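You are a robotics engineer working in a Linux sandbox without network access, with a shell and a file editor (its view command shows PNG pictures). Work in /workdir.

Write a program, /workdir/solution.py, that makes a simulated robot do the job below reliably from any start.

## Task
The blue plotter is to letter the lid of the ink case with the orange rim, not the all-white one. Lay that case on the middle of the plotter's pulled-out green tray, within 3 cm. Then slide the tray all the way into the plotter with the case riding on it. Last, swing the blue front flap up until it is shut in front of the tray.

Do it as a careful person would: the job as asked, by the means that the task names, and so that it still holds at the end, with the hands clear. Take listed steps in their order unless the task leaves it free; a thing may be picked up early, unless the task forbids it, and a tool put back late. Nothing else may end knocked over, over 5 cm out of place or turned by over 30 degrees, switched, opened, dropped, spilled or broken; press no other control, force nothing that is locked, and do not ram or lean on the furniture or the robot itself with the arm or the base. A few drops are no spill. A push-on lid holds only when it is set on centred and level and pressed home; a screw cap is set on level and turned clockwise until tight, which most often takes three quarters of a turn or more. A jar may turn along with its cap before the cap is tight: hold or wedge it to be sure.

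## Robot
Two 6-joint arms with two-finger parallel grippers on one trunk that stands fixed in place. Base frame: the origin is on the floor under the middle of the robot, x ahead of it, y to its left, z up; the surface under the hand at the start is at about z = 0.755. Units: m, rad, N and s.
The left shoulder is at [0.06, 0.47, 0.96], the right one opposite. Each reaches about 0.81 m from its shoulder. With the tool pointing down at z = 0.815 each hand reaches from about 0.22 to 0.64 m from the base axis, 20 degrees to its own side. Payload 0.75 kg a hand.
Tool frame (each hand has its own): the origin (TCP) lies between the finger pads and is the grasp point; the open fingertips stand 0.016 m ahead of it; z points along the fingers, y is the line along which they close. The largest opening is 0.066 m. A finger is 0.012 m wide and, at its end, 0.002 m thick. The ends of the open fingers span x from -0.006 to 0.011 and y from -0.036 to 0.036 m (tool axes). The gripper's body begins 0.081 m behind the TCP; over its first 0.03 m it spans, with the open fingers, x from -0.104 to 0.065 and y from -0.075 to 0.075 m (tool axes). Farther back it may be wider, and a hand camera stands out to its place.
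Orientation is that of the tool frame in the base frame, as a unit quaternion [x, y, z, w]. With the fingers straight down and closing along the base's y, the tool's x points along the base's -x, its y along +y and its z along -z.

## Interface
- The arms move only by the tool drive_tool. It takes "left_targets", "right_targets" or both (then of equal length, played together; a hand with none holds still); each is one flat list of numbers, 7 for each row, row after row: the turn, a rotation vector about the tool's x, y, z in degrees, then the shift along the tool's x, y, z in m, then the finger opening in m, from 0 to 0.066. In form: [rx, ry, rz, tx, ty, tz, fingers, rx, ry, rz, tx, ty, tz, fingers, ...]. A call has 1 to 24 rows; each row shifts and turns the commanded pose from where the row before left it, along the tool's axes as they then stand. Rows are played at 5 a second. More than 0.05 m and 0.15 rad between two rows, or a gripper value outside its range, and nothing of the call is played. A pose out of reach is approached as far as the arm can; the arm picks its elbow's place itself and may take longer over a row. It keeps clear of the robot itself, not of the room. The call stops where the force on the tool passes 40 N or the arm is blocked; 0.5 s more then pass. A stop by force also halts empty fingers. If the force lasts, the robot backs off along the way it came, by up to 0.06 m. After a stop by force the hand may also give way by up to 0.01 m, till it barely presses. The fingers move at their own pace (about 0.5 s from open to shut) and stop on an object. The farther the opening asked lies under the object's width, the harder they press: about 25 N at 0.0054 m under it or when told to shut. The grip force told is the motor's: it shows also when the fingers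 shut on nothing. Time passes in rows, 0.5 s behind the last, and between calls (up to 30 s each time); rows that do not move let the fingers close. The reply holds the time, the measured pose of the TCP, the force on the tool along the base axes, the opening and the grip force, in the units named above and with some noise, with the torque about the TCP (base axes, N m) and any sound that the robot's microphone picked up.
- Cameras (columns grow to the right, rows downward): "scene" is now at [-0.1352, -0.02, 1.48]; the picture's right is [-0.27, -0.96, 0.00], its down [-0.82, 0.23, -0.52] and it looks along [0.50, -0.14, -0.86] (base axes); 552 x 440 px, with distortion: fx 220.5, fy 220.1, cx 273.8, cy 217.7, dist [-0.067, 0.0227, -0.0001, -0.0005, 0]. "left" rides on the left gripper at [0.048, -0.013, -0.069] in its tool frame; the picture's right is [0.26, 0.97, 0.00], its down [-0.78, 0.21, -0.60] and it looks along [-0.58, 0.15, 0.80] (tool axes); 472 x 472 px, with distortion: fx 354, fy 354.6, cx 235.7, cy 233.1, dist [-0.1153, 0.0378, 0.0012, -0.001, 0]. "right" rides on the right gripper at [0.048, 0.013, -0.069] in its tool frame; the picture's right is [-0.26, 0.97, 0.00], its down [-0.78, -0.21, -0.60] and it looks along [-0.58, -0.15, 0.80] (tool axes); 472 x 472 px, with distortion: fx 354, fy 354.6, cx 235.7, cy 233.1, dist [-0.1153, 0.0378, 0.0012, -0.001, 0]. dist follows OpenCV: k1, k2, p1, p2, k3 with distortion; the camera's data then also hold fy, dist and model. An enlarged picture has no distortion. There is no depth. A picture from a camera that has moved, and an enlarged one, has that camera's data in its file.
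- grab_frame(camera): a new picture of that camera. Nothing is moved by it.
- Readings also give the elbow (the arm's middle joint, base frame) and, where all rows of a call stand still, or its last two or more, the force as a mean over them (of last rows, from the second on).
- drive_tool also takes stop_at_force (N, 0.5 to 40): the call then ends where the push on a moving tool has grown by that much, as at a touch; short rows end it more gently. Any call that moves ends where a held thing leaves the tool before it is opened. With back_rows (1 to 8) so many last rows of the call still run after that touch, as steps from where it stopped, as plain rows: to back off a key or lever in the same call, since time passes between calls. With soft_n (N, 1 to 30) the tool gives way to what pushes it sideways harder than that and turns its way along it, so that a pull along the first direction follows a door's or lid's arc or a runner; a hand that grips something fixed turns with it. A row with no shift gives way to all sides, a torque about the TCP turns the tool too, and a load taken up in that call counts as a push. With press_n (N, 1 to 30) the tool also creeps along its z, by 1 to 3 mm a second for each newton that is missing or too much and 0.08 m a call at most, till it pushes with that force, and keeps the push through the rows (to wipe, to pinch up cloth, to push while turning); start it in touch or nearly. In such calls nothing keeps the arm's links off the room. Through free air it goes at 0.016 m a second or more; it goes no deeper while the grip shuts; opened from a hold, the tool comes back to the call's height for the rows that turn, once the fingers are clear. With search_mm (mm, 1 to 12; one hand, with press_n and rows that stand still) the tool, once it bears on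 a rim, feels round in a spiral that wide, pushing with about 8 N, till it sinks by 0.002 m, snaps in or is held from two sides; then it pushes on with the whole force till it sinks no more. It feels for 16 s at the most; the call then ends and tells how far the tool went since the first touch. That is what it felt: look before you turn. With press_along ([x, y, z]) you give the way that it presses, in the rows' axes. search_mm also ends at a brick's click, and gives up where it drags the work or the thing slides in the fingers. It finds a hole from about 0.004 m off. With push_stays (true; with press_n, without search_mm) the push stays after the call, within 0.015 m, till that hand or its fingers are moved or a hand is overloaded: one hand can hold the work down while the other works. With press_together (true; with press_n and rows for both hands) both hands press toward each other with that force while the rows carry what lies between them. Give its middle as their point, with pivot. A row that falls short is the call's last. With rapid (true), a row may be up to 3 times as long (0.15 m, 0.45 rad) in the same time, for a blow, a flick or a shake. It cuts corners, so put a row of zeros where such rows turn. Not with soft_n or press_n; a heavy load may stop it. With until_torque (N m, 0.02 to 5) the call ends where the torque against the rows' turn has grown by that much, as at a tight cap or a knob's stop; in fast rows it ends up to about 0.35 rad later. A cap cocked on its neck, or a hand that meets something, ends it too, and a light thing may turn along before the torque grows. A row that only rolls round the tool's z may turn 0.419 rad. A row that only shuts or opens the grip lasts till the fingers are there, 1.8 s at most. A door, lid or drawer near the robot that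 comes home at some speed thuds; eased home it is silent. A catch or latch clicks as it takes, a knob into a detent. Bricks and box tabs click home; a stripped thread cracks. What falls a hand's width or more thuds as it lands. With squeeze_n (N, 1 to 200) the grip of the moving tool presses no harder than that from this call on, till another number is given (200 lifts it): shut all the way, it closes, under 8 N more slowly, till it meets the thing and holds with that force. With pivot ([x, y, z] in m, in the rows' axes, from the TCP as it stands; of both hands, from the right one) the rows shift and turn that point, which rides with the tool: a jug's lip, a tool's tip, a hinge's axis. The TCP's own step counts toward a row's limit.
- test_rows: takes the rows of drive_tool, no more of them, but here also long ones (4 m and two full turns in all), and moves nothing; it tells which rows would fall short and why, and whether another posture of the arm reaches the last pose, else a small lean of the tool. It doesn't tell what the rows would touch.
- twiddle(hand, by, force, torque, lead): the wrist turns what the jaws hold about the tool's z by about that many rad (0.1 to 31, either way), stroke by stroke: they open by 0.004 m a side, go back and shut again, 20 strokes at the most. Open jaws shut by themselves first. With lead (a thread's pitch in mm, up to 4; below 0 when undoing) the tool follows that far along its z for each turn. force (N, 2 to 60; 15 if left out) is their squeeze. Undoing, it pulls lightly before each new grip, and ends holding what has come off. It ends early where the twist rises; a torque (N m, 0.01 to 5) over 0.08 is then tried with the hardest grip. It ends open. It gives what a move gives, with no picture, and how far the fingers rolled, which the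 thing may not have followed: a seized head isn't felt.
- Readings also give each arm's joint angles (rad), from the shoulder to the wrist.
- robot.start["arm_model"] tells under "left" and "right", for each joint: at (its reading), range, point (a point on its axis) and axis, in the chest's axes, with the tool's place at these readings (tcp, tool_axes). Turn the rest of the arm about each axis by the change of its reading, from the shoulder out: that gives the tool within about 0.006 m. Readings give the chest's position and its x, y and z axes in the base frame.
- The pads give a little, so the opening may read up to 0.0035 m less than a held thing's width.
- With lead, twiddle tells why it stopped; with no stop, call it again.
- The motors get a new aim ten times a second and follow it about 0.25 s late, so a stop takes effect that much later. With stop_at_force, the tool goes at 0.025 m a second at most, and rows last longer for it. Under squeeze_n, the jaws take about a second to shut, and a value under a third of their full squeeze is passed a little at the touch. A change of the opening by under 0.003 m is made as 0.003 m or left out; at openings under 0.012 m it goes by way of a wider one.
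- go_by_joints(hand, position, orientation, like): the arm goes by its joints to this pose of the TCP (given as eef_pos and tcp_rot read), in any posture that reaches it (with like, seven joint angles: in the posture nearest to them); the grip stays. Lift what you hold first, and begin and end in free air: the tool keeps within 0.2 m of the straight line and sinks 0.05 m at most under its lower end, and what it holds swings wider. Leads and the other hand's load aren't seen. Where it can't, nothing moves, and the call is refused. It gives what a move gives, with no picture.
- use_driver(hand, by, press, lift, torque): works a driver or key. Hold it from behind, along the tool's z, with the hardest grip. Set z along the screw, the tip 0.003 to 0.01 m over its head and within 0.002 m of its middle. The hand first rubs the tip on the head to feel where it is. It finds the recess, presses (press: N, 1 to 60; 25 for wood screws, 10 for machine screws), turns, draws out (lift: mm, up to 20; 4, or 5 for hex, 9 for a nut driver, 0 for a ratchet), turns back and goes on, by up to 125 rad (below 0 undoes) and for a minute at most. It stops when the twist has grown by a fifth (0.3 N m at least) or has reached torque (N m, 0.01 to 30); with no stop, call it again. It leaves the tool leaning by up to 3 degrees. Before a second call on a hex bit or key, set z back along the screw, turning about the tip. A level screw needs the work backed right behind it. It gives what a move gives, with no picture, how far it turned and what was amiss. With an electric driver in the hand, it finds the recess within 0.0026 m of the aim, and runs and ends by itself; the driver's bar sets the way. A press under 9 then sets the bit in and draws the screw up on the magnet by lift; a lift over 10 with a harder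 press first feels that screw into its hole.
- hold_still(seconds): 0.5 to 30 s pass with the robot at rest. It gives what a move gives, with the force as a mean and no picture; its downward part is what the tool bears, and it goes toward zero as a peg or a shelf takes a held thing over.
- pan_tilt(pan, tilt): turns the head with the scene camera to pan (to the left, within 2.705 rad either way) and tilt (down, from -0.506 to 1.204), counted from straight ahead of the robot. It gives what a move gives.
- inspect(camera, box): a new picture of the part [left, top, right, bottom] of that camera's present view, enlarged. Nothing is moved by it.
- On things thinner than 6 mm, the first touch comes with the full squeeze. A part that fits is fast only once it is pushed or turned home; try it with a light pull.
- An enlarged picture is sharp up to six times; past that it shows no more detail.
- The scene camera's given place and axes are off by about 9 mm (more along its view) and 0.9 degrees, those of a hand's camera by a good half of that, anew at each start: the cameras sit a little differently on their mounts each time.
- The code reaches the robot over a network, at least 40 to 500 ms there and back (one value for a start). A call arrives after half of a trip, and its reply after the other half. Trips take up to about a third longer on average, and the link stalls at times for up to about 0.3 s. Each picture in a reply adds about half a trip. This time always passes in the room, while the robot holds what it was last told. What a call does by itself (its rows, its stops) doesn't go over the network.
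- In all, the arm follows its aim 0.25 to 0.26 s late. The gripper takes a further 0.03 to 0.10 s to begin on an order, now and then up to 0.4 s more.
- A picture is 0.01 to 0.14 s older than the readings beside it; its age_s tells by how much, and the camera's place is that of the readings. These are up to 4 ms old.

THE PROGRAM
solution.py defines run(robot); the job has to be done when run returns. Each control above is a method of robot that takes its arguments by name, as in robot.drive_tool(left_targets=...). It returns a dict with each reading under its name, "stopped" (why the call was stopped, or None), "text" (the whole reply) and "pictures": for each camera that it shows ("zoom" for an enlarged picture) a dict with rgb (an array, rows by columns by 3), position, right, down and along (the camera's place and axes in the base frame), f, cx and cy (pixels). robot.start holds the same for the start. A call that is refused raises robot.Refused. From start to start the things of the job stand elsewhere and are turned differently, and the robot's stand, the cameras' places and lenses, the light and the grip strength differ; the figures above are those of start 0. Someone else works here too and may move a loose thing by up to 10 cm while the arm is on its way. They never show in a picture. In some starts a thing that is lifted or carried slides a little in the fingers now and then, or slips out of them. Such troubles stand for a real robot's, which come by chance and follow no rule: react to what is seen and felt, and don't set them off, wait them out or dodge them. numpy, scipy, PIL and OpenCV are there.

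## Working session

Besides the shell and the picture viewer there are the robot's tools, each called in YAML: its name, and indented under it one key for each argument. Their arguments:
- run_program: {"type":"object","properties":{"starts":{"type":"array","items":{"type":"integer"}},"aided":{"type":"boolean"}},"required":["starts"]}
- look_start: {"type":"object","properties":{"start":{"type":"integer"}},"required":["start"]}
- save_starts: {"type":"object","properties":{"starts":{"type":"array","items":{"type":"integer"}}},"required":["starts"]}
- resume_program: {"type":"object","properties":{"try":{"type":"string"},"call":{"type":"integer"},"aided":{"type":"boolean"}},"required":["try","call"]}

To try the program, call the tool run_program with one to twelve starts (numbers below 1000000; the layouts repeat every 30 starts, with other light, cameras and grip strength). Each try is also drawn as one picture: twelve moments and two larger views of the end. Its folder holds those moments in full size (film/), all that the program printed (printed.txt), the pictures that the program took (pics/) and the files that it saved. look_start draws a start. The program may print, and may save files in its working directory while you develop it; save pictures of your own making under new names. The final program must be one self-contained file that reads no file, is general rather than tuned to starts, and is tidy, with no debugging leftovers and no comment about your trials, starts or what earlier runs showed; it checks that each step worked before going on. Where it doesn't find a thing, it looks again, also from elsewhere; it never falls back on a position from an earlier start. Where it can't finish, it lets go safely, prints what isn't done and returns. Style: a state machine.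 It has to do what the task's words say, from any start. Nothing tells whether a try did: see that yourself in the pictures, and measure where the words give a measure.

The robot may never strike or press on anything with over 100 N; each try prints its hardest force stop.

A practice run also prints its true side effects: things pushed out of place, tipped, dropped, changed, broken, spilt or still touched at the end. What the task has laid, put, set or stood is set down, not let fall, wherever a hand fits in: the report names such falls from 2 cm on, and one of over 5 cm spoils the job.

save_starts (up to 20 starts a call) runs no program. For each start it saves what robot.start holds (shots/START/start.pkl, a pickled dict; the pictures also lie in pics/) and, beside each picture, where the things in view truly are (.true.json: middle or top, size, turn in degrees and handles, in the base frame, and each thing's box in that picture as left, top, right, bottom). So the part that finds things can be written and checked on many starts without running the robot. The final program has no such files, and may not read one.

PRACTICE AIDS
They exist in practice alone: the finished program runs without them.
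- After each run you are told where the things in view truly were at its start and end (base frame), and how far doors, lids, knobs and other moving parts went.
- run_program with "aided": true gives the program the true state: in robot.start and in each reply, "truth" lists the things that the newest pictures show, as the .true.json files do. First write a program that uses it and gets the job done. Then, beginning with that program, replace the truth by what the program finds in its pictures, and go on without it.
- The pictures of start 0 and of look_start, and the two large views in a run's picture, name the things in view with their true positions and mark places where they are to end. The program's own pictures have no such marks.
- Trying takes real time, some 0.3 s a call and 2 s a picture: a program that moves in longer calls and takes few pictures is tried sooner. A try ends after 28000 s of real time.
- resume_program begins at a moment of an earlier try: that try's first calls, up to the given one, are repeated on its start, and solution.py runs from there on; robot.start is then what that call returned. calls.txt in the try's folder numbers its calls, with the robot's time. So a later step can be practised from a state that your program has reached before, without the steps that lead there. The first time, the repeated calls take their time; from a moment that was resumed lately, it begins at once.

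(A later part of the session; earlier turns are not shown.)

```bash
cd /workdir && ls && cat build.sh && cat src/a_head.py
```

```text
__pycache__
an1.py
build.sh
devlib.py
e1.py
e2.py
fcal.py
fing.py
kin.py
matfit.py
mont.py
mount.pkl
pics
prog.py
runs
shots
solution.py
src
start0
summ.py
summ.txt
summ2.py
t1.py
t2.py
t3.py
util.py
v
#!/bin/bash
cd /workdir
cat src/a_head.py src/c_vision.py src/b_arm.py $(ls src/d_plan.py src/e_job.py 2>/dev/null) > prog.py
if [ -n "$1" ]; then cat prog.py src/$1.py > solution.py; else cp prog.py solution.py; fi
python3 -m py_compile solution.py
"""Lay the orange-rimmed ink case on the plotter's tray, slide the tray in, shut the flap.

Places are kept in the plotter's frame: its origin lies on the floor under the middle of the
pulled-out tray, x points into the plotter, y to the left of it and z up. Poses are 4 x 4
matrices, and most helpers also take stacks of them. A case's frame lies in the middle of its lid,
with x along its length.
"""
import enum
import itertools
from collections import Counter, namedtuple

import cv2
import numpy as np
from scipy.ndimage import map_coordinates
from scipy.optimize import least_squares, minimize
from scipy.spatial.transform import Rotation

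DEG = np.pi / 180

# The plotter and the ink cases (m).
TABLE_Z = 0.755
TABLE_FRONT, TABLE_RIGHT, TABLE_LEFT = -0.24, -0.29, 0.76
TRAY_Z, TRAY_THICK = 0.787, 0.006
TRAY_HALF = np.array([0.0712, 0.120])
TRAY_TRAVEL = 0.135
HANDLE_X, HANDLE_Z = -0.076, 0.795
HINGE_X, HINGE_Z = 0.048, 0.771
FLAP_LENGTH, FLAP_HALF_WIDTH = 0.088, 0.197
CASE_SIZE = np.array([0.078, 0.052, 0.019])
LABEL_SIZE = np.array([0.0654, 0.041])

# The arms. The joint that never moves is left out of all joint vectors.
HANDS = ("left", "right")
SIDE = {"left": 1, "right": -1}
UPPER_ARM, UPPER_BEND, FOREARM, HAND_LENGTH = np.hypot(0.3, 0.06), np.arctan2(0.06, 0.3), 0.3, 0.2
JOINT_LOW = np.array([-3.054, -1.815, 0.035, -3.054, -1.832, -3.054])
JOINT_HIGH = np.array([3.054, 1.221, 3.106, 3.054, 2.199, 3.054])
OPEN = 0.066
LOWER_TIP = np.array([0.009, 0.0, 0.015])
UPPER_TIP = np.array([-0.0015, 0.0, 0.015])


class Setback(Exception):
    """A step did not work; the state machine decides what to try next."""


# ---------------------------------------------------------------- poses

def shift(x, y, z):
    x, y, z = np.broadcast_arrays(x, y, z)
    out = np.tile(np.eye(4), x.shape + (1, 1))
    out[..., :3, 3] = np.stack([x, y, z], -1)
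    return out


def turn(axis, angle):
    i, j = {"x": (1, 2), "y": (2, 0), "z": (0, 1)}[axis]
    out = np.tile(np.eye(4), np.shape(angle) + (1, 1))
    out[..., i, i] = out[..., j, j] = np.cos(angle)
    out[..., j, i] = np.sin(angle)
    out[..., i, j] = -np.sin(angle)
    return out


def make_pose(position, rotation):
    out = shift(*position)
    out[:3, :3] = rotation
    return out


def twist(vector):
    """The pose that shifts by vector[:3] and turns by the rotation vector vector[3:]."""
    return make_pose(vector[:3], Rotation.from_rotvec(vector[3:]).as_matrix())


def step_between(start, end):
    """The shift and rotation vector that lead from start to end, in start's axes."""
    change = inverse(start) @ end
    return np.r_[place(change), Rotation.from_matrix(change[:3, :3]).as_rotvec()]


def inverse(pose):
    return np.linalg.inv(pose)


def place(pose):
    return pose[..., :3, 3]


def heading(pose):
    return np.arctan2(pose[..., 1, 0], pose[..., 0, 0])


def slope(pose):
    """The angle between the pose's z and the vertical."""
    return np.arccos(np.clip(pose[..., 2, 2], -1, 1))


def levelled(pose, height):
    return shift(pose[0, 3], pose[1, 3], height) @ turn("z", heading(pose))


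def transform(pose, points):
    return np.asarray(points) @ np.swapaxes(pose[..., :3, :3], -1, -2) + place(pose)[..., None, :]


def leaning(bearing, tilt):
    """The tool's turn with the fingers tilted from straight down toward the bearing."""
    return turn("z", bearing) @ turn("y", np.pi - tilt)


def straight_line(start, end, count):
    """count poses from just after start up to end."""
    step = step_between(start, end)
    return np.array([start @ twist(step * k / count) for k in range(1, count + 1)])


def combinations(*choices):
    """Every combination of the choices, as one array for each of them."""
    return np.array(list(itertools.product(*choices)), float).T


def wrap(angle):
    return (angle + np.pi) % (2 * np.pi) - np.pi


# ---------------------------------------------------------------- kinematics

def shoulder(hand):
    return np.array([0.06, 0.47 * SIDE[hand], 0.96])


def link_poses(hand, joints):
    """The elbow's, the wrist's and the tool's pose in the base frame."""
    waist, lift, bend, roll, pitch, spin = np.moveaxis(joints, -1, 0)
    sign = -SIDE[hand]
    elbow = (shift(*shoulder(hand)) @ turn("z", sign * waist) @ turn("y", lift + UPPER_BEND)
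             @ shift(0, 0, UPPER_ARM))
    wrist = elbow @ turn("y", bend - UPPER_BEND) @ shift(0, 0, FOREARM)
    tool = (wrist @ turn("z", sign * roll) @ turn("y", pitch) @ turn("z", sign * spin)
            @ shift(0, 0, HAND_LENGTH))
    return elbow, wrist, tool


def solve_joints(hand, tool):
    """Joints with the elbow up and the wrist bent forward; a pose too far gives a straight arm."""
    reach = place(tool) - HAND_LENGTH * tool[..., :3, 2] - shoulder(hand)
    cosine = ((reach ** 2).sum(-1) - UPPER_ARM ** 2 - FOREARM ** 2) / (2 * UPPER_ARM * FOREARM)
    bend = np.arccos(np.clip(cosine, -1, 1))
    waist = np.arctan2(reach[..., 1], reach[..., 0])
    lift = (np.arctan2(np.hypot(reach[..., 0], reach[..., 1]), reach[..., 2])
            - np.arctan2(FOREARM * np.sin(bend), UPPER_ARM + FOREARM * np.cos(bend)))
    rest = turn("y", -lift - bend) @ turn("z", -waist) @ tool
    roll = np.arctan2(rest[..., 1, 2], rest[..., 0, 2])
    spin = np.arctan2(rest[..., 2, 1], -rest[..., 2, 0])
    sign = -SIDE[hand]
    return np.stack([sign * waist, lift - UPPER_BEND, bend + UPPER_BEND,
                     sign * roll, slope(rest), sign * spin], -1)


def posture_margins(joints):
    """Room to the joints' ends, a straight arm and a straight wrist: 0 is none, 1 is ample."""
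    to_ends = np.minimum(joints - JOINT_LOW, JOINT_HIGH - joints).min(-1)
    return np.stack([(to_ends - 0.08) / 0.25,
                     (joints[..., 2] - UPPER_BEND - 0.25) / 0.35,
                     (joints[..., 4] - 0.22) / 0.3], -1)


def arm_spheres(hand, joints):
    """Centres (base frame) and radii of spheres that cover the arm from shoulder to gripper."""
    elbow, wrist, tool = link_poses(hand, joints)
    upper = transform(elbow, [[0, 0, -d] for d in (0.24, 0.18, 0.12, 0.06, 0.0)])
    fore = transform(wrist, [[0, 0, -d] for d in (0.24, 0.18, 0.12, 0.06, 0.0)])
    hand_part = transform(tool, [[0, 0, -0.16], [0, 0, -0.12]])
    radii = np.array([0.03, 0.03, 0.035, 0.06, 0.055, 0.045, 0.04, 0.04, 0.04, 0.045, 0.045, 0.04])
    return np.concatenate([upper, fore, hand_part], -2), radii


def gripper_spheres(opening):
    """Centres (tool frame) and radii for the gripper; the radii allow for errors of the pose."""
    rows = [(x, y, -0.081, 0.008) for x in (-0.03, 0.03) for y in (-0.075, -0.04, 0, 0.04, 0.075)]
    rows += [(x, y, z, 0.008) for y in (-0.024, 0, 0.024)
             for x, z in ((0.065, -0.078), (0.065, -0.105), (-0.06, -0.085), (-0.104, -0.095),
                          (-0.115, -0.125))]
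    for side in (-1, 1):
        for z, thick, xs in ((0.0, 0.009, (-0.006, 0.011)), (-0.02, 0.018, (-0.012, 0.016)),
                             (-0.05, 0.032, (-0.022, 0.022))):
            rows += [(x, side * (opening / 2 + thick), z, 0.0) for x in xs]
    rows = np.array(rows)
    return rows[:, :3], rows[:, 3]


def fingertips(opening):
    return np.array([tip + [0, side * (opening / 2 + 0.002), 0]
                     for tip in (LOWER_TIP, UPPER_TIP) for side in (-1, 1)])


# ---------------------------------------------------------------- the surroundings

def box_distance(points, low, high):
    outside = np.maximum(np.subtract(low, points), np.subtract(points, high))
    return np.linalg.norm(np.maximum(outside, 0), axis=-1) + np.minimum(outside.max(-1), 0)


class Room:
    """Where the plotter stands, and what the arms have to keep off."""

    # The wall, and the credenza's back part on either side of the plotter, where things stand.
    KEEP_OUT = (((0.29, -2.0, 0.0), (2.0, 2.0, 3.0)),
                ((0.08, 0.26, 0.0), (0.3, 0.9, 0.96)),
                ((0.04, 0.50, 0.0), (0.3, 0.9, 1.10)),
                ((0.16, -0.8, 0.0), (0.3, -0.27, 3.0)))
    PLATFORM = ((-0.26, -0.6, 0.0), (0.17, 0.6, 0.835))

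    def __init__(self, plotter):
        self.plotter = plotter
        self.tray_out = True
        self.white_case = None
        self.arms = {}

    def plotter_distance(self, points):
        body = box_distance(points, (0.05, -0.26, 0.0), (0.23, 0.26, 0.923))
        bevel = (points[..., 2] - 0.867 - (points[..., 0] - 0.05)) / np.sqrt(2)
        return np.maximum(body, bevel)

    def things_distance(self, points):
        """The distance to what stands on or by the credenza."""
        boxes = list(self.KEEP_OUT)
        if self.tray_out:
            boxes += [((HINGE_X - FLAP_LENGTH, -FLAP_HALF_WIDTH, 0), (0.05, FLAP_HALF_WIDTH, 0.778)),
                      ((*-TRAY_HALF, 0), (*TRAY_HALF, TRAY_Z)),
                      ((HANDLE_X - 0.006, -0.035, 0), (HANDLE_X + 0.012, 0.035, 0.805))]
        distances = [self.plotter_distance(points)] + [box_distance(points, *box) for box in boxes]
        if self.white_case is not None:
            half = CASE_SIZE / 2 + 0.005
            distances.append(box_distance(transform(inverse(self.white_case), points),
                                          (-half[0], -half[1], -1), (half[0], half[1], 0)))
        return np.min(distances, 0)

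    def robot_distance(self, points, hand):
        """The distance of points (base frame) to the platform, the arm's foot and the other arm."""
        foot = np.maximum(np.linalg.norm(points[..., :2] - shoulder(hand)[:2], axis=-1) - 0.085,
                          points[..., 2] - 0.98)
        distance = np.minimum(box_distance(points, *self.PLATFORM), foot)
        for name, other in self.arms.items():
            if name != hand:
                for centre, radius in zip(*other.outline()):
                    gap = np.linalg.norm(points - centre, axis=-1) - radius - 0.02
                    distance = np.minimum(distance, gap)
        return distance

    def clearance(self, hand, joints, tool, opening):
        """The least gap between the arm with its gripper (fingertips apart) and anything else."""
        links, link_radii = arm_spheres(hand, joints)
        grip, grip_radii = gripper_spheres(opening)
        points = np.concatenate([transform(inverse(self.plotter), links), transform(tool, grip)], -2)
        radii = np.r_[link_radii, grip_radii]
        gaps = self.things_distance(points) - radii
        solid = radii > 0
        gaps[..., solid] = np.minimum(gaps[..., solid], points[..., solid, 2] - TABLE_Z - radii[solid])
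        free_end = transform(self.plotter, points[..., 3:, :])
        return np.minimum(gaps.min(-1), (self.robot_distance(free_end, hand) - radii[3:]).min(-1))
```

```bash
cd /workdir && cat src/b_arm.py
```

```text
# ---------------------------------------------------------------- one arm

class Arm:
    """Moves one arm. It allows for the joints' friction and for the error of its readings."""

    def __init__(self, robot, hand, room):
        self.robot, self.hand, self.room = robot, hand, room
        self.take_readings(robot.start)
        self.command, self.command_joints = self.reading, self.joints
        self.grip = OPEN
        self.mount = inverse(self.reading) @ View(robot.start["pictures"][hand]).pose
        self.mount_error = np.zeros(3)
        self.mount_quality = 0.0
        self.place_error = np.zeros(3)
        self.turn_error = np.eye(4)
        # How far each joint trails its command when it rises and when it falls.
        self.trail = {1: np.array([0.004, 0.010, 0.008, 0.006, 0.006, 0.005]),
                      -1: np.array([-0.004, -0.028, -0.004, -0.006, -0.008, -0.005])}

    def take_readings(self, reply):
        rotation = Rotation.from_quat(reply[self.hand + "_tcp_rot"]).as_matrix()
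        self.reading = make_pose(reply[self.hand + "_eef_pos"], rotation)
        self.joints = np.delete(reply[self.hand + "_joint angles"], 2)
        self.opening = reply[self.hand + "_opening"]
        self.force = np.array(reply[self.hand + "_contact_force"])

    # Readings and true poses.

    def true_pose(self, reading):
        return shift(*self.place_error) @ inverse(self.room.plotter) @ reading @ self.turn_error

    @property
    def tool(self):
        return self.true_pose(self.reading)

    def correct(self, tool):
        """Takes tool as the true pose that goes with the present reading."""
        read = inverse(self.room.plotter) @ self.reading
        self.place_error = place(tool) - place(read)
        self.turn_error = make_pose((0, 0, 0), read[:3, :3].T @ tool[:3, :3])

    def joints_for(self, tool):
        reading = self.room.plotter @ shift(*-self.place_error) @ tool @ inverse(self.turn_error)
        return solve_joints(self.hand, reading)

    def tool_at(self, joints):
        return self.true_pose(link_poses(self.hand, joints)[2])

    def outline(self, joints=None):
        """A few spheres (base frame) that cover the whole arm."""
        joints = self.joints if joints is None else joints
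        centres, radii = arm_spheres(self.hand, joints)
        gripper = transform(link_poses(self.hand, joints)[2],
                            [[0, 0.04, -0.07], [0, -0.04, -0.07], [-0.075, 0, -0.11], [0, 0, -0.025]])
        return np.concatenate([centres, gripper], -2), np.r_[radii, 0.05, 0.05, 0.045, 0.05]

    # Planning.

    def strain(self, tool, opening=OPEN):
        """What each pose costs: 0 if it is easy, more near a limit, infinite if it can't be taken."""
        joints = self.joints_for(tool)
        margins = posture_margins(joints)
        gap = np.full(margins.shape[:-1], -1.0)
        usable = margins.min(-1) > 0
        if usable.any():
            gap[usable] = self.room.clearance(self.hand, joints[usable], tool[usable], opening)
        margins = np.concatenate([margins, gap[..., None] / 0.02], -1)
        cost = (np.maximum(1 - margins, 0) ** 2).sum(-1)
        return np.where(margins.min(-1) > 0, cost, np.inf)

    def path_strain(self, tools, opening=OPEN):
        """The cost of the worst pose on each path; infinite if the joints would jump on it."""
        jump = np.abs(np.diff(self.joints_for(tools), axis=-2)).max((-1, -2))
        return np.where(jump < 1.0, self.strain(tools, opening).max(-1), np.inf)

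    def route(self, goal):
        """Joints on a way to the goal joints that is clear, over raised points if need be."""
        def raised(joints, height):
            reading = link_poses(self.hand, joints)[2]
            back = self.room.plotter[:3, 0] * -0.25 * height
            lifted = solve_joints(self.hand, shift(back[0], back[1], height) @ reading)
            lifted[2] = max(lifted[2], UPPER_BEND + 0.3)
            if np.abs(lifted - joints).max() > 1.2 or lifted[4] < 0.2:
                lifted[3:] = joints[3:]
            return lifted

        def gaps(joints):
            tool = self.tool_at(joints)
            tips = transform(tool, fingertips(self.grip))
            tip_gap = np.minimum(self.room.things_distance(tips), tips[..., 2] - TABLE_Z - 0.025)
            return np.minimum(self.room.clearance(self.hand, joints, tool, self.grip), tip_gap.min(-1))

        start_gap, goal_gap = gaps(np.array([self.joints, goal]))
        best_gap, best = -np.inf, None
        for heights in sorted(itertools.product((0, 0.05, 0.12, 0.22), repeat=2), key=sum):
            corners = [self.joints, raised(self.joints, heights[0]) if heights[0] else self.joints,
                       raised(goal, heights[1]) if heights[1] else goal, goal]
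            path = np.concatenate([self.joint_line(a, b) for a, b in zip(corners, corners[1:])
                                   if a is not b])
            points = place(self.tool_at(path))
            from_start = np.linalg.norm(points - place(self.tool), axis=-1)
            to_goal = np.linalg.norm(points - points[-1], axis=-1)
            wanted = np.minimum(np.minimum(start_gap + 0.15 * from_start, goal_gap + 0.15 * to_goal),
                                0.03) - 0.004
            spare = (gaps(path) - wanted).min()
            if spare >= 0:
                return path
            if spare > best_gap:
                best_gap, best = spare, path
        if best_gap < -0.02:
            raise Setback("the %s arm has no clear way" % self.hand)
        return best

    def joint_line(self, start, end):
        fine = np.linspace(start, end, 13)
        travel = np.linalg.norm(np.diff(place(link_poses(self.hand, fine)[2]), axis=0), axis=1).sum()
        count = int(np.ceil(max(travel / 0.028, np.abs(end - start).max() / 0.11, 1)))
        return np.linspace(start, end, count + 1)[1:]

    # Moving.

    def play(self, commands, **options):
        """Plays the commanded poses as rows. Returns why the arm was stopped, or None."""
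        rows, poses, last = [], [], self.command
        for goal in commands:
            step = step_between(last, goal)
            count = int(np.ceil(max(np.linalg.norm(step[:3]) / 0.045, np.linalg.norm(step[3:]) / 0.14, 1)))
            for pose in straight_line(last, goal, count):
                step = step_between(last, pose)
                rows.append([*np.degrees(step[3:]), *step[:3], self.grip])
                poses.append(pose)
                last = pose
        for part in np.array_split(np.arange(len(rows)), -(-len(rows) // 24)):
            targets = [float(value) for index in part for value in rows[index]]
            reply = self.robot.drive_tool(**{self.hand + "_targets": targets}, **options)
            self.take_readings(reply)
            if reply["stopped"]:
                self.command, self.command_joints = self.reading, self.joints
                return reply["stopped"]
            self.command = poses[part[-1]]
        return None

    def follow(self, path, free=True, **options):
        """Goes through the joint vectors, leading each joint by as much as it will trail."""
        lead = self.command_joints - self.joints
        extreme, way, commands = self.joints.copy(), np.zeros(6), []
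        for joints in path:
            moved = np.abs(joints - extreme) > 0.002
            way = np.where(moved, np.sign(joints - extreme), way)
            extreme = np.where(moved, joints, extreme)
            commands.append(joints + np.select([way > 0, way < 0], [self.trail[1], self.trail[-1]], lead))
        commands = np.clip(commands, JOINT_LOW + 0.01, JOINT_HIGH - 0.01)
        commands[:, 2] = np.maximum(commands[:, 2], UPPER_BEND + 0.12)
        stopped = self.play(link_poses(self.hand, commands)[2], **options)
        if stopped:
            return stopped
        self.command_joints = commands[-1]
        if free:
            seen = np.clip(self.command_joints - self.joints, -0.06, 0.06)
            for sign, trail in self.trail.items():
                trail[way == sign] += 0.6 * (seen - trail)[way == sign]
        return None

    def go(self, path):
        """Follows a path through free air."""
        stopped = self.follow(path)
        if stopped:
            raise Setback("the %s arm was stopped: %s" % (self.hand, stopped))
        if np.linalg.norm(place(self.tool_at(path[-1]) - self.tool)) > 0.035:
            raise Setback("the %s arm fell short of its goal" % self.hand)

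    def line_to(self, tool, step=0.015):
        change = step_between(self.tool, tool)
        count = int(np.ceil(max(np.linalg.norm(change[:3]) / step, np.linalg.norm(change[3:]) / 0.08, 1)))
        return self.checked(straight_line(self.tool, tool, count))

    def checked(self, tools):
        """The joints for a row of poses that begins at the present one."""
        path = self.joints_for(tools)
        if np.abs(np.diff(np.vstack([self.joints, path]), axis=0)).max() > 0.8:
            raise Setback("the %s arm can't follow that line" % self.hand)
        return path

    def travel(self, tool):
        self.go(self.route(self.joints_for(tool)))

    def move(self, tool, step=0.015):
        self.go(self.line_to(tool, step))

    def settle(self, tool, within=0.002):
        """Moves in a straight line and then trims the rest of the error away."""
        for _ in range(4):
            if np.linalg.norm(place(tool - self.tool)) <= within:
                return
            self.move(tool)

    def set_grip(self, opening):
        self.grip = opening
        self.play([self.command] * 3)

    # Looking.

    @property
    def camera(self):
        """The hand camera's true pose in the tool frame."""
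        return shift(*self.mount_error) @ self.mount

    def look(self):
        """A picture from the hand, placed in the plotter's frame. Open fingers fix its mount."""
        view = View(self.robot.grab_frame(camera=self.hand)["pictures"][self.hand])
        self.reading = view.pose @ inverse(self.mount)
        if self.opening > OPEN - 0.002:
            error, quality = locate_camera(view, self.mount, self.opening)
            if quality > self.mount_quality:
                self.mount_error, self.mount_quality = error, quality
        view.pose = self.tool @ self.camera
        return view
```

```bash
cd /workdir && cat src/c_vision.py && cat util.py && cat mont.py
```

```text
# ---------------------------------------------------------------- pictures

class View:
    """A picture with its camera's lens and pose."""

    def __init__(self, picture, frame=np.eye(4)):
        self.rgb = np.asarray(picture["rgb"], np.float32)
        self.size = np.array(self.rgb.shape[1::-1])
        self.focal = np.array([picture["f"], picture.get("fy", picture["f"])], float)
        self.centre = np.array([picture["cx"], picture["cy"]], float)
        self.dist = np.array(picture.get("dist", np.zeros(5)), float)
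        axes = np.array([picture["right"], picture["down"], picture["along"]], float).T
        self.pose = frame @ make_pose(picture["position"], Rotation.from_matrix(axes).as_matrix())

    def pixels(self, local):
        """The pixels of points given in the camera's own frame."""
        depth = np.maximum(local[..., 2], 1e-3)
        x, y = np.clip(local[..., 0] / depth, -3, 3), np.clip(local[..., 1] / depth, -3, 3)
        k1, k2, p1, p2, k3 = self.dist
        r2 = x * x + y * y
        scale = 1 + r2 * (k1 + r2 * (k2 + r2 * k3))
        bent = np.stack([x * scale + 2 * p1 * x * y + p2 * (r2 + 2 * x * x),
                         y * scale + 2 * p2 * x * y + p1 * (r2 + 2 * y * y)], -1)
        return bent * self.focal + self.centre

    def project(self, points):
        return self.pixels(transform(inverse(self.pose), points))

    def rays(self, pixels):
        """Undistorted image coordinates (x / z, y / z) of pixels."""
        flat = ((np.asarray(pixels, float) - self.centre) / self.focal).reshape(-1, 1, 2)
        return cv2.undistortPoints(flat, np.eye(3), self.dist)[:, 0]

    def on_plane(self, pixels, height):
        rays = self.rays(pixels)
        ways = np.c_[rays, np.ones(len(rays))] @ self.pose[:3, :3].T
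        return place(self.pose) + ways * ((height - self.pose[2, 3]) / np.minimum(ways[:, 2:], -1e-3))

    def shows(self, pixels, border=0):
        return ((pixels >= border) & (pixels <= self.size - 1 - border)).all(-1)


def sample(image, pixels):
    if image.ndim == 3:
        return np.stack([sample(image[..., k], pixels) for k in range(3)], -1)
    return map_coordinates(image, [pixels[..., 1], pixels[..., 0]], order=1, mode="nearest")


def blur(image, sigma):
    return cv2.GaussianBlur(image, (0, 0), sigma)


def colour_masks(view):
    """Which pixels have the tray's green, the plotter's blue and the colour of wood."""
    red, green, blue = np.moveaxis(blur(view.rgb, 0.8), -1, 0)
    greenness = (green - np.maximum(red, blue)) / (green + 20)
    clear = (greenness > 0.06) & (green > 60)
    level = max(0.5 * np.percentile(greenness[clear], 70), 0.04) if clear.any() else 1
    return ((greenness > level) & (green > 45),
            (blue > 1.25 * red + 8) & (blue > 1.1 * green + 5),
            (red > 1.12 * green) & (green > 1.2 * blue) & (red > 60))


def outlines(mask, least_area):
    found = cv2.findContours(mask.astype(np.uint8), cv2.RETR_CCOMP, cv2.CHAIN_APPROX_NONE)
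    if not found[0]:
        return []
    return [outline[:, 0] for outline, links in zip(found[0], found[1][0])
            if links[3] < 0 and cv2.contourArea(outline) >= least_area]


def box_corners(half_x, half_y, heights):
    return np.array([[x * half_x, y * half_y, z] for z in heights
                     for x, y in ((-1, -1), (1, -1), (1, 1), (-1, 1))])


# ---------------------------------------------------------------- seeing the fingers

def finger_outline(side, opening):
    """The edge of a finger as its camera sees it: along one flank, round the tip and back."""
    points = np.array([LOWER_TIP + [0.0054, 0.0143, -0.03], LOWER_TIP, UPPER_TIP,
                       UPPER_TIP + [-0.0123, 0.003, -0.04]])
    points[:, 1] = side * (points[:, 1] + opening / 2)
    return points


def locate_camera(view, mount, opening):
    """How far the camera sits from its stated place, by the dark fingers; and how clear that is."""
    points, normals = [], []
    for side in (-1, 1):
        edge = finger_outline(side, opening)
        seen = view.pixels(transform(inverse(mount), edge))
        for k, shares in enumerate((np.linspace(0.45, 0.97, 10), np.linspace(0.1, 0.9, 6),
                                    np.linspace(0.03, 0.7, 10))):
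            way = (seen[k + 1] - seen[k]) / np.linalg.norm(seen[k + 1] - seen[k])
            points += [edge[k] + share * (edge[k + 1] - edge[k]) for share in shares]
            normals += [side * np.array([-way[1], way[0]])] * len(shares)
    points, normals = np.array(points), np.array(normals)
    light = np.clip(view.rgb.max(-1), 30, 140) / 110

    def contrast(error, image, width):
        seen = view.pixels(transform(inverse(mount), points - error[..., None, :]))
        return sample(image, seen + width * normals) - sample(image, seen - width * normals)

    grid = combinations(*[np.arange(-0.016, 0.0161, 0.002)] * 3).T
    error = grid[contrast(grid, blur(light, 4), 6).mean(-1).argmax()]
    for sigma in (3, 1.2):
        image = blur(light, sigma)
        simplex = error + np.vstack([np.zeros(3), 0.001 * np.eye(3)])
        error = minimize(lambda trial: -contrast(trial, image, 1.5 * sigma).mean(), error,
                         method="Nelder-Mead",
                         options={"initial_simplex": simplex, "xatol": 5e-5, "fatol": 1e-4}).x
    return error, contrast(error, image, 2).reshape(2, -1).mean(1).min()


def finger_mask(view, camera, opening):
    mask = np.zeros(view.rgb.shape[:2], np.uint8)
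    for side in (-1, 1):
        edge = finger_outline(side, opening)
        seen = view.pixels(transform(inverse(camera), [edge[1] + 0.4 * (edge[0] - edge[1]), edge[1],
                                                       edge[2], edge[2] + 0.4 * (edge[3] - edge[2])]))
        seen[0] += 12 * (seen[0] - seen[1])
        seen[3] += 12 * (seen[3] - seen[2])
        cv2.fillConvexPoly(mask, cv2.convexHull(seen.astype(np.int32)), 1)
    return cv2.dilate(mask, np.ones((15, 15), np.uint8)) > 0


# ---------------------------------------------------------------- seeing the plotter

def spot_plotter(view):
    """The plotter's rough pose in the base frame, by its pattern of colours; None if not seen."""
    masks = colour_masks(view)
    colours = np.select(masks, [1, 2, 3], 0)
    parts = ((1, 2.0, np.linspace(-0.06, 0.06, 5), np.linspace(-0.108, 0.108, 8), [TRAY_Z]),
             (2, 1.0, (-0.025, 0.0, 0.025), (-0.18, -0.145, 0.145, 0.18), [0.777]),
             (2, 1.0, [0.065], np.linspace(-0.23, 0.23, 12), [0.882]),
             (2, 1.0, [0.13], np.linspace(-0.23, 0.23, 12), [0.923]),
             (3, 1.0, (-0.12, -0.19), np.linspace(-0.23, 0.23, 8), [TABLE_Z]))
    model = np.vstack([combinations(xs, ys, zs, [colour], [weight]).T
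                       for colour, weight, xs, ys, zs in parts])

    def best_near(centre, reach, spin, steps):
        x, y, yaw = combinations(*[c + np.linspace(-r, r, n) for c, r, n
                                   in zip(centre, (reach, reach, spin), steps)])
        pixels = view.project(transform(shift(x, y, 0) @ turn("z", yaw), model[:, :3]))
        index = np.clip(np.round(pixels).astype(int), 0, view.size - 1)
        seen = np.where(view.shows(pixels), colours[index[..., 1], index[..., 0]], 0)
        match = seen == model[:, 3]
        score = np.where(match, 1, np.where(seen == 0, -0.1, -1)) @ model[:, 4] / model[:, 4].sum()
        enough = [match[:, model[:, 3] == colour].mean(1) > 0.12 for colour in (1, 2)]
        score = np.where(enough[0] & enough[1], score, -1)
        k = score.argmax()
        return score[k], (x[k], y[k], yaw[k])

    found = []
    for outline in sorted(outlines(masks[0], 25), key=len)[-10:]:
        middle = view.on_plane(outline.mean(0), TRAY_Z)[0]
        if np.hypot(*middle[:2]) < 1.4:
            _, rough = best_near((*middle[:2], 0), 0.1, np.pi, (9, 9, 49))
            found.append(best_near(rough, 0.025, 10 * DEG, (9, 9, 11)))
    if not found or max(found)[0] < 0.22:
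        return None
    x, y, yaw = max(found)[1]
    return shift(x, y, 0) @ turn("z", yaw)


def fit_tray(view, pivot, spread, hidden=None):
    """The move of the camera about pivot that lays the pulled-out tray on its green patch.

    spread is the likely size of the three shifts and the three turns. Gives None if the patch
    does not have the tray's outline.
    """
    corners = box_corners(*TRAY_HALF, (TRAY_Z, TRAY_Z - TRAY_THICK))
    tray_area = cv2.contourArea(cv2.convexHull(view.project(corners).astype(np.float32)))
    patches = [outline for outline in outlines(colour_masks(view)[0], max(0.02 * tray_area, 30))
               if np.abs(view.on_plane(outline.mean(0), TRAY_Z)[0, :2]).max() < 0.25]
    if not patches:
        return None
    pixels = np.vstack(patches)
    pixels = pixels[view.shows(pixels, 3)]
    if hidden is not None:
        pixels = pixels[~hidden[pixels[:, 1], pixels[:, 0]]]
    if len(pixels) < 80:
        return None
    rays = view.rays(pixels[::max(len(pixels) // 300, 1)])

    def correction(x):
        return shift(*pivot) @ twist(x * spread) @ shift(*-pivot)

    def misses(x):
        local = transform(inverse(correction(x) @ view.pose), corners)
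        flat = local[:, :2] / np.maximum(local[:, 2:], 0.01)
        hull = flat[cv2.convexHull(flat.astype(np.float32), returnPoints=False)[:, 0]]
        edges = np.roll(hull, -1, 0) - hull
        normals = edges[:, ::-1] * (1, -1) / np.linalg.norm(edges, axis=1)[:, None]
        return ((rays[:, None] - hull) * normals).sum(-1).max(1) * view.focal[0] + 0.8

    def residuals(x, width):
        miss = misses(x) / width
        return np.r_[np.sign(miss) * np.sqrt(np.log1p(miss ** 2)) * 0.5, x]

    x = np.zeros(6)
    for width in (25, 8, 3, 1):
        x = least_squares(residuals, x, args=(width,), max_nfev=30).x
    miss = misses(x)
    on_edge = rays[np.abs(miss) < 2.5] * view.focal[0]
    if len(on_edge) < 0.5 * len(rays) or (miss > 5).mean() > 0.1 or np.abs(x).max() > 4:
        return None
    if cv2.contourArea(cv2.convexHull(on_edge.astype(np.float32))) < 0.4 * tray_area:
        return None
    return correction(x)


# ---------------------------------------------------------------- seeing the cases

def sharpen_quad(view, quad):
    """The corners of a pale patch, from straight lines fitted to its sides."""
    lines = []
    for start, end in zip(quad, np.roll(quad, -1, 0)):
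        length = np.linalg.norm(end - start)
        normal = (end - start)[::-1] * (1, -1) / length
        normal *= np.sign(normal @ (start - quad.mean(0)))
        depths = np.linspace(-1, 1, 25) * np.clip(0.1 * normal @ (start - quad.mean(0)), 2.5, 5)
        points = start + np.linspace(0.12, 0.88, 20)[:, None] * (end - start)
        profile = sample(view.rgb[..., 2], points[:, None] + depths[:, None] * normal)
        middle = (profile.max(1) + profile.min(1))[:, None] / 2
        inside = np.clip(0.5 + (profile - middle) / (0.3 * np.ptp(profile, axis=1)[:, None] + 1), 0, 1)
        edge = points + (depths[0] + (inside.sum(1) - 0.5) * (depths[1] - depths[0]))[:, None] * normal
        rays = view.rays(edge) * view.focal[0]
        dx, dy, x, y = cv2.fitLine(rays.astype(np.float32), cv2.DIST_L1, 0, 0.001, 0.001).ravel()
        lines.append([dy, -dx, (dx * y - dy * x) / view.focal[0]])
    corners = np.cross(np.roll(lines, 1, 0), lines)
    if np.abs(corners[:, 2]).min() < 0.1:
        return None
    return view.pixels(corners / corners[:, 2:])


def pale_quads(view):
    """The corners of all pale four-sided patches that lie wholly in the picture."""
    blue = blur(view.rgb[..., 2], 0.7)
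    for level in range(60, 250, 18):
        for outline in outlines(blue > level, 120):
            hull = cv2.convexHull(outline)
            if not view.shows(outline, 1).all() or cv2.contourArea(outline) < 0.75 * cv2.contourArea(hull):
                continue
            for share in (0.015, 0.03, 0.05):
                quad = cv2.approxPolyDP(hull, share * cv2.arcLength(hull, True), True)
                if len(quad) == 4 and cv2.contourArea(quad) > 0.8 * cv2.contourArea(hull):
                    quad = sharpen_quad(view, quad[:, 0].astype(float))
                    if quad is not None:
                        yield quad
                    break


def fit_rectangle(view, quad, size, expected, spread):
    """The pose of a rectangle with these corners, and by how many pixels it misses them.

    expected(pose) gives the pose's height and slopes as departures from what is likely, and
    spread says how large those may be.
    """
    rays = view.rays(quad)
    if cv2.contourArea(rays.astype(np.float32), oriented=True) > 0:
        rays = rays[::-1]
    corners = box_corners(*size / 2, [0.0])
    fits = []
    for first in (0, 1):
        seen = np.roll(rays, first, 0)
        _, turns, shifts, _ = cv2.solvePnPGeneric(corners, seen, np.eye(3), None, flags=cv2.SOLVEPNP_IPPE)
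        for rotation, position in zip(turns, shifts):
            start = view.pose @ twist(np.r_[position.ravel(), rotation.ravel()])
            if not np.isfinite(start).all() or slope(start) > 70 * DEG:
                continue

            def residuals(x):
                pose = start @ twist(x)
                local = transform(inverse(view.pose) @ pose, corners)
                miss = (local[:, :2] / local[:, 2:] - seen).ravel() * view.focal[0]
                return np.r_[miss / 0.7, expected(pose) / spread]

            fit = least_squares(residuals, np.zeros(6), x_scale=[0.003] * 3 + [0.05] * 3, max_nfev=20)
            fits.append((np.linalg.norm(fit.fun), start @ twist(fit.x)))
    return min(fits, key=lambda fit: fit[0]) if fits else (np.inf, None)


def rim_colour(view, case):
    """The colour round a label as shares of the label's own white."""
    def ring(half_x, half_y):
        corners = box_corners(half_x, half_y, [0.0])
        points = np.linspace(corners, np.roll(corners, -1, 0), 12)[2:-2]
        return sample(view.rgb, view.project(transform(case, points)))

    white = np.percentile(ring(*LABEL_SIZE / 2 - 0.004).reshape(-1, 3), 70, axis=0)
    return np.median(ring(*(LABEL_SIZE + CASE_SIZE[:2]) / 4), axis=0) / np.maximum(white, 1), white
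import json,pickle,numpy as np
from prog import *
np.set_printoptions(precision=3,suppress=True,linewidth=220)
def truth(s):
    T=[t for c in('scene','left','right') for t in json.load(open(f'/workdir/shots/{s%30}/pics/000_{c}.true.json'))['things']]
    mat=[t for t in T if t['name']=='pen plotter mat'][0]
    P=shift(*mat['top'][:2],0)@turn('z',(mat['yaw']+90)*DEG)
    cs=[inverse(P)@shift(*t['centre'][:2],0.774)@turn('z',t['yaw']*DEG) for t in T if 'ink' in t['name']]
    o=[c for c in cs if c[1,3]>0]; w=[c for c in cs if c[1,3]<0]
    return P,o[0],(w[0] if w else None)
def start(s): return pickle.load(open(f'/workdir/shots/{s}/start.pkl','rb'))
import sys,cv2,numpy as np
out=sys.argv[1]; cols=int(sys.argv[2]); sz=int(sys.argv[3]); fs=sys.argv[4:]
ims=[]
for f in fs:
    im=cv2.imread(f); s=sz/max(im.shape[:2]); im=cv2.resize(im,None,fx=s,fy=s,interpolation=cv2.INTER_AREA if s<1 else cv2.INTER_CUBIC)
    c=np.zeros((sz,sz,3),np.uint8); c[:im.shape[0],:im.shape[1]]=im[:sz,:sz]
    parts=f.split('/'); cv2.putText(c,'/'.join(p for p in parts if p not in('runs','pics','workdir',''))[-34:-4],(3,14),0,0.45,(0,255,255),1); ims.append(c)
while len(ims)%cols: ims.append(np.zeros_like(ims[0]))
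cv2.imwrite(out,np.vstack([np.hstack(ims[i:i+cols]) for i in range(0,len(ims),cols)]))
```

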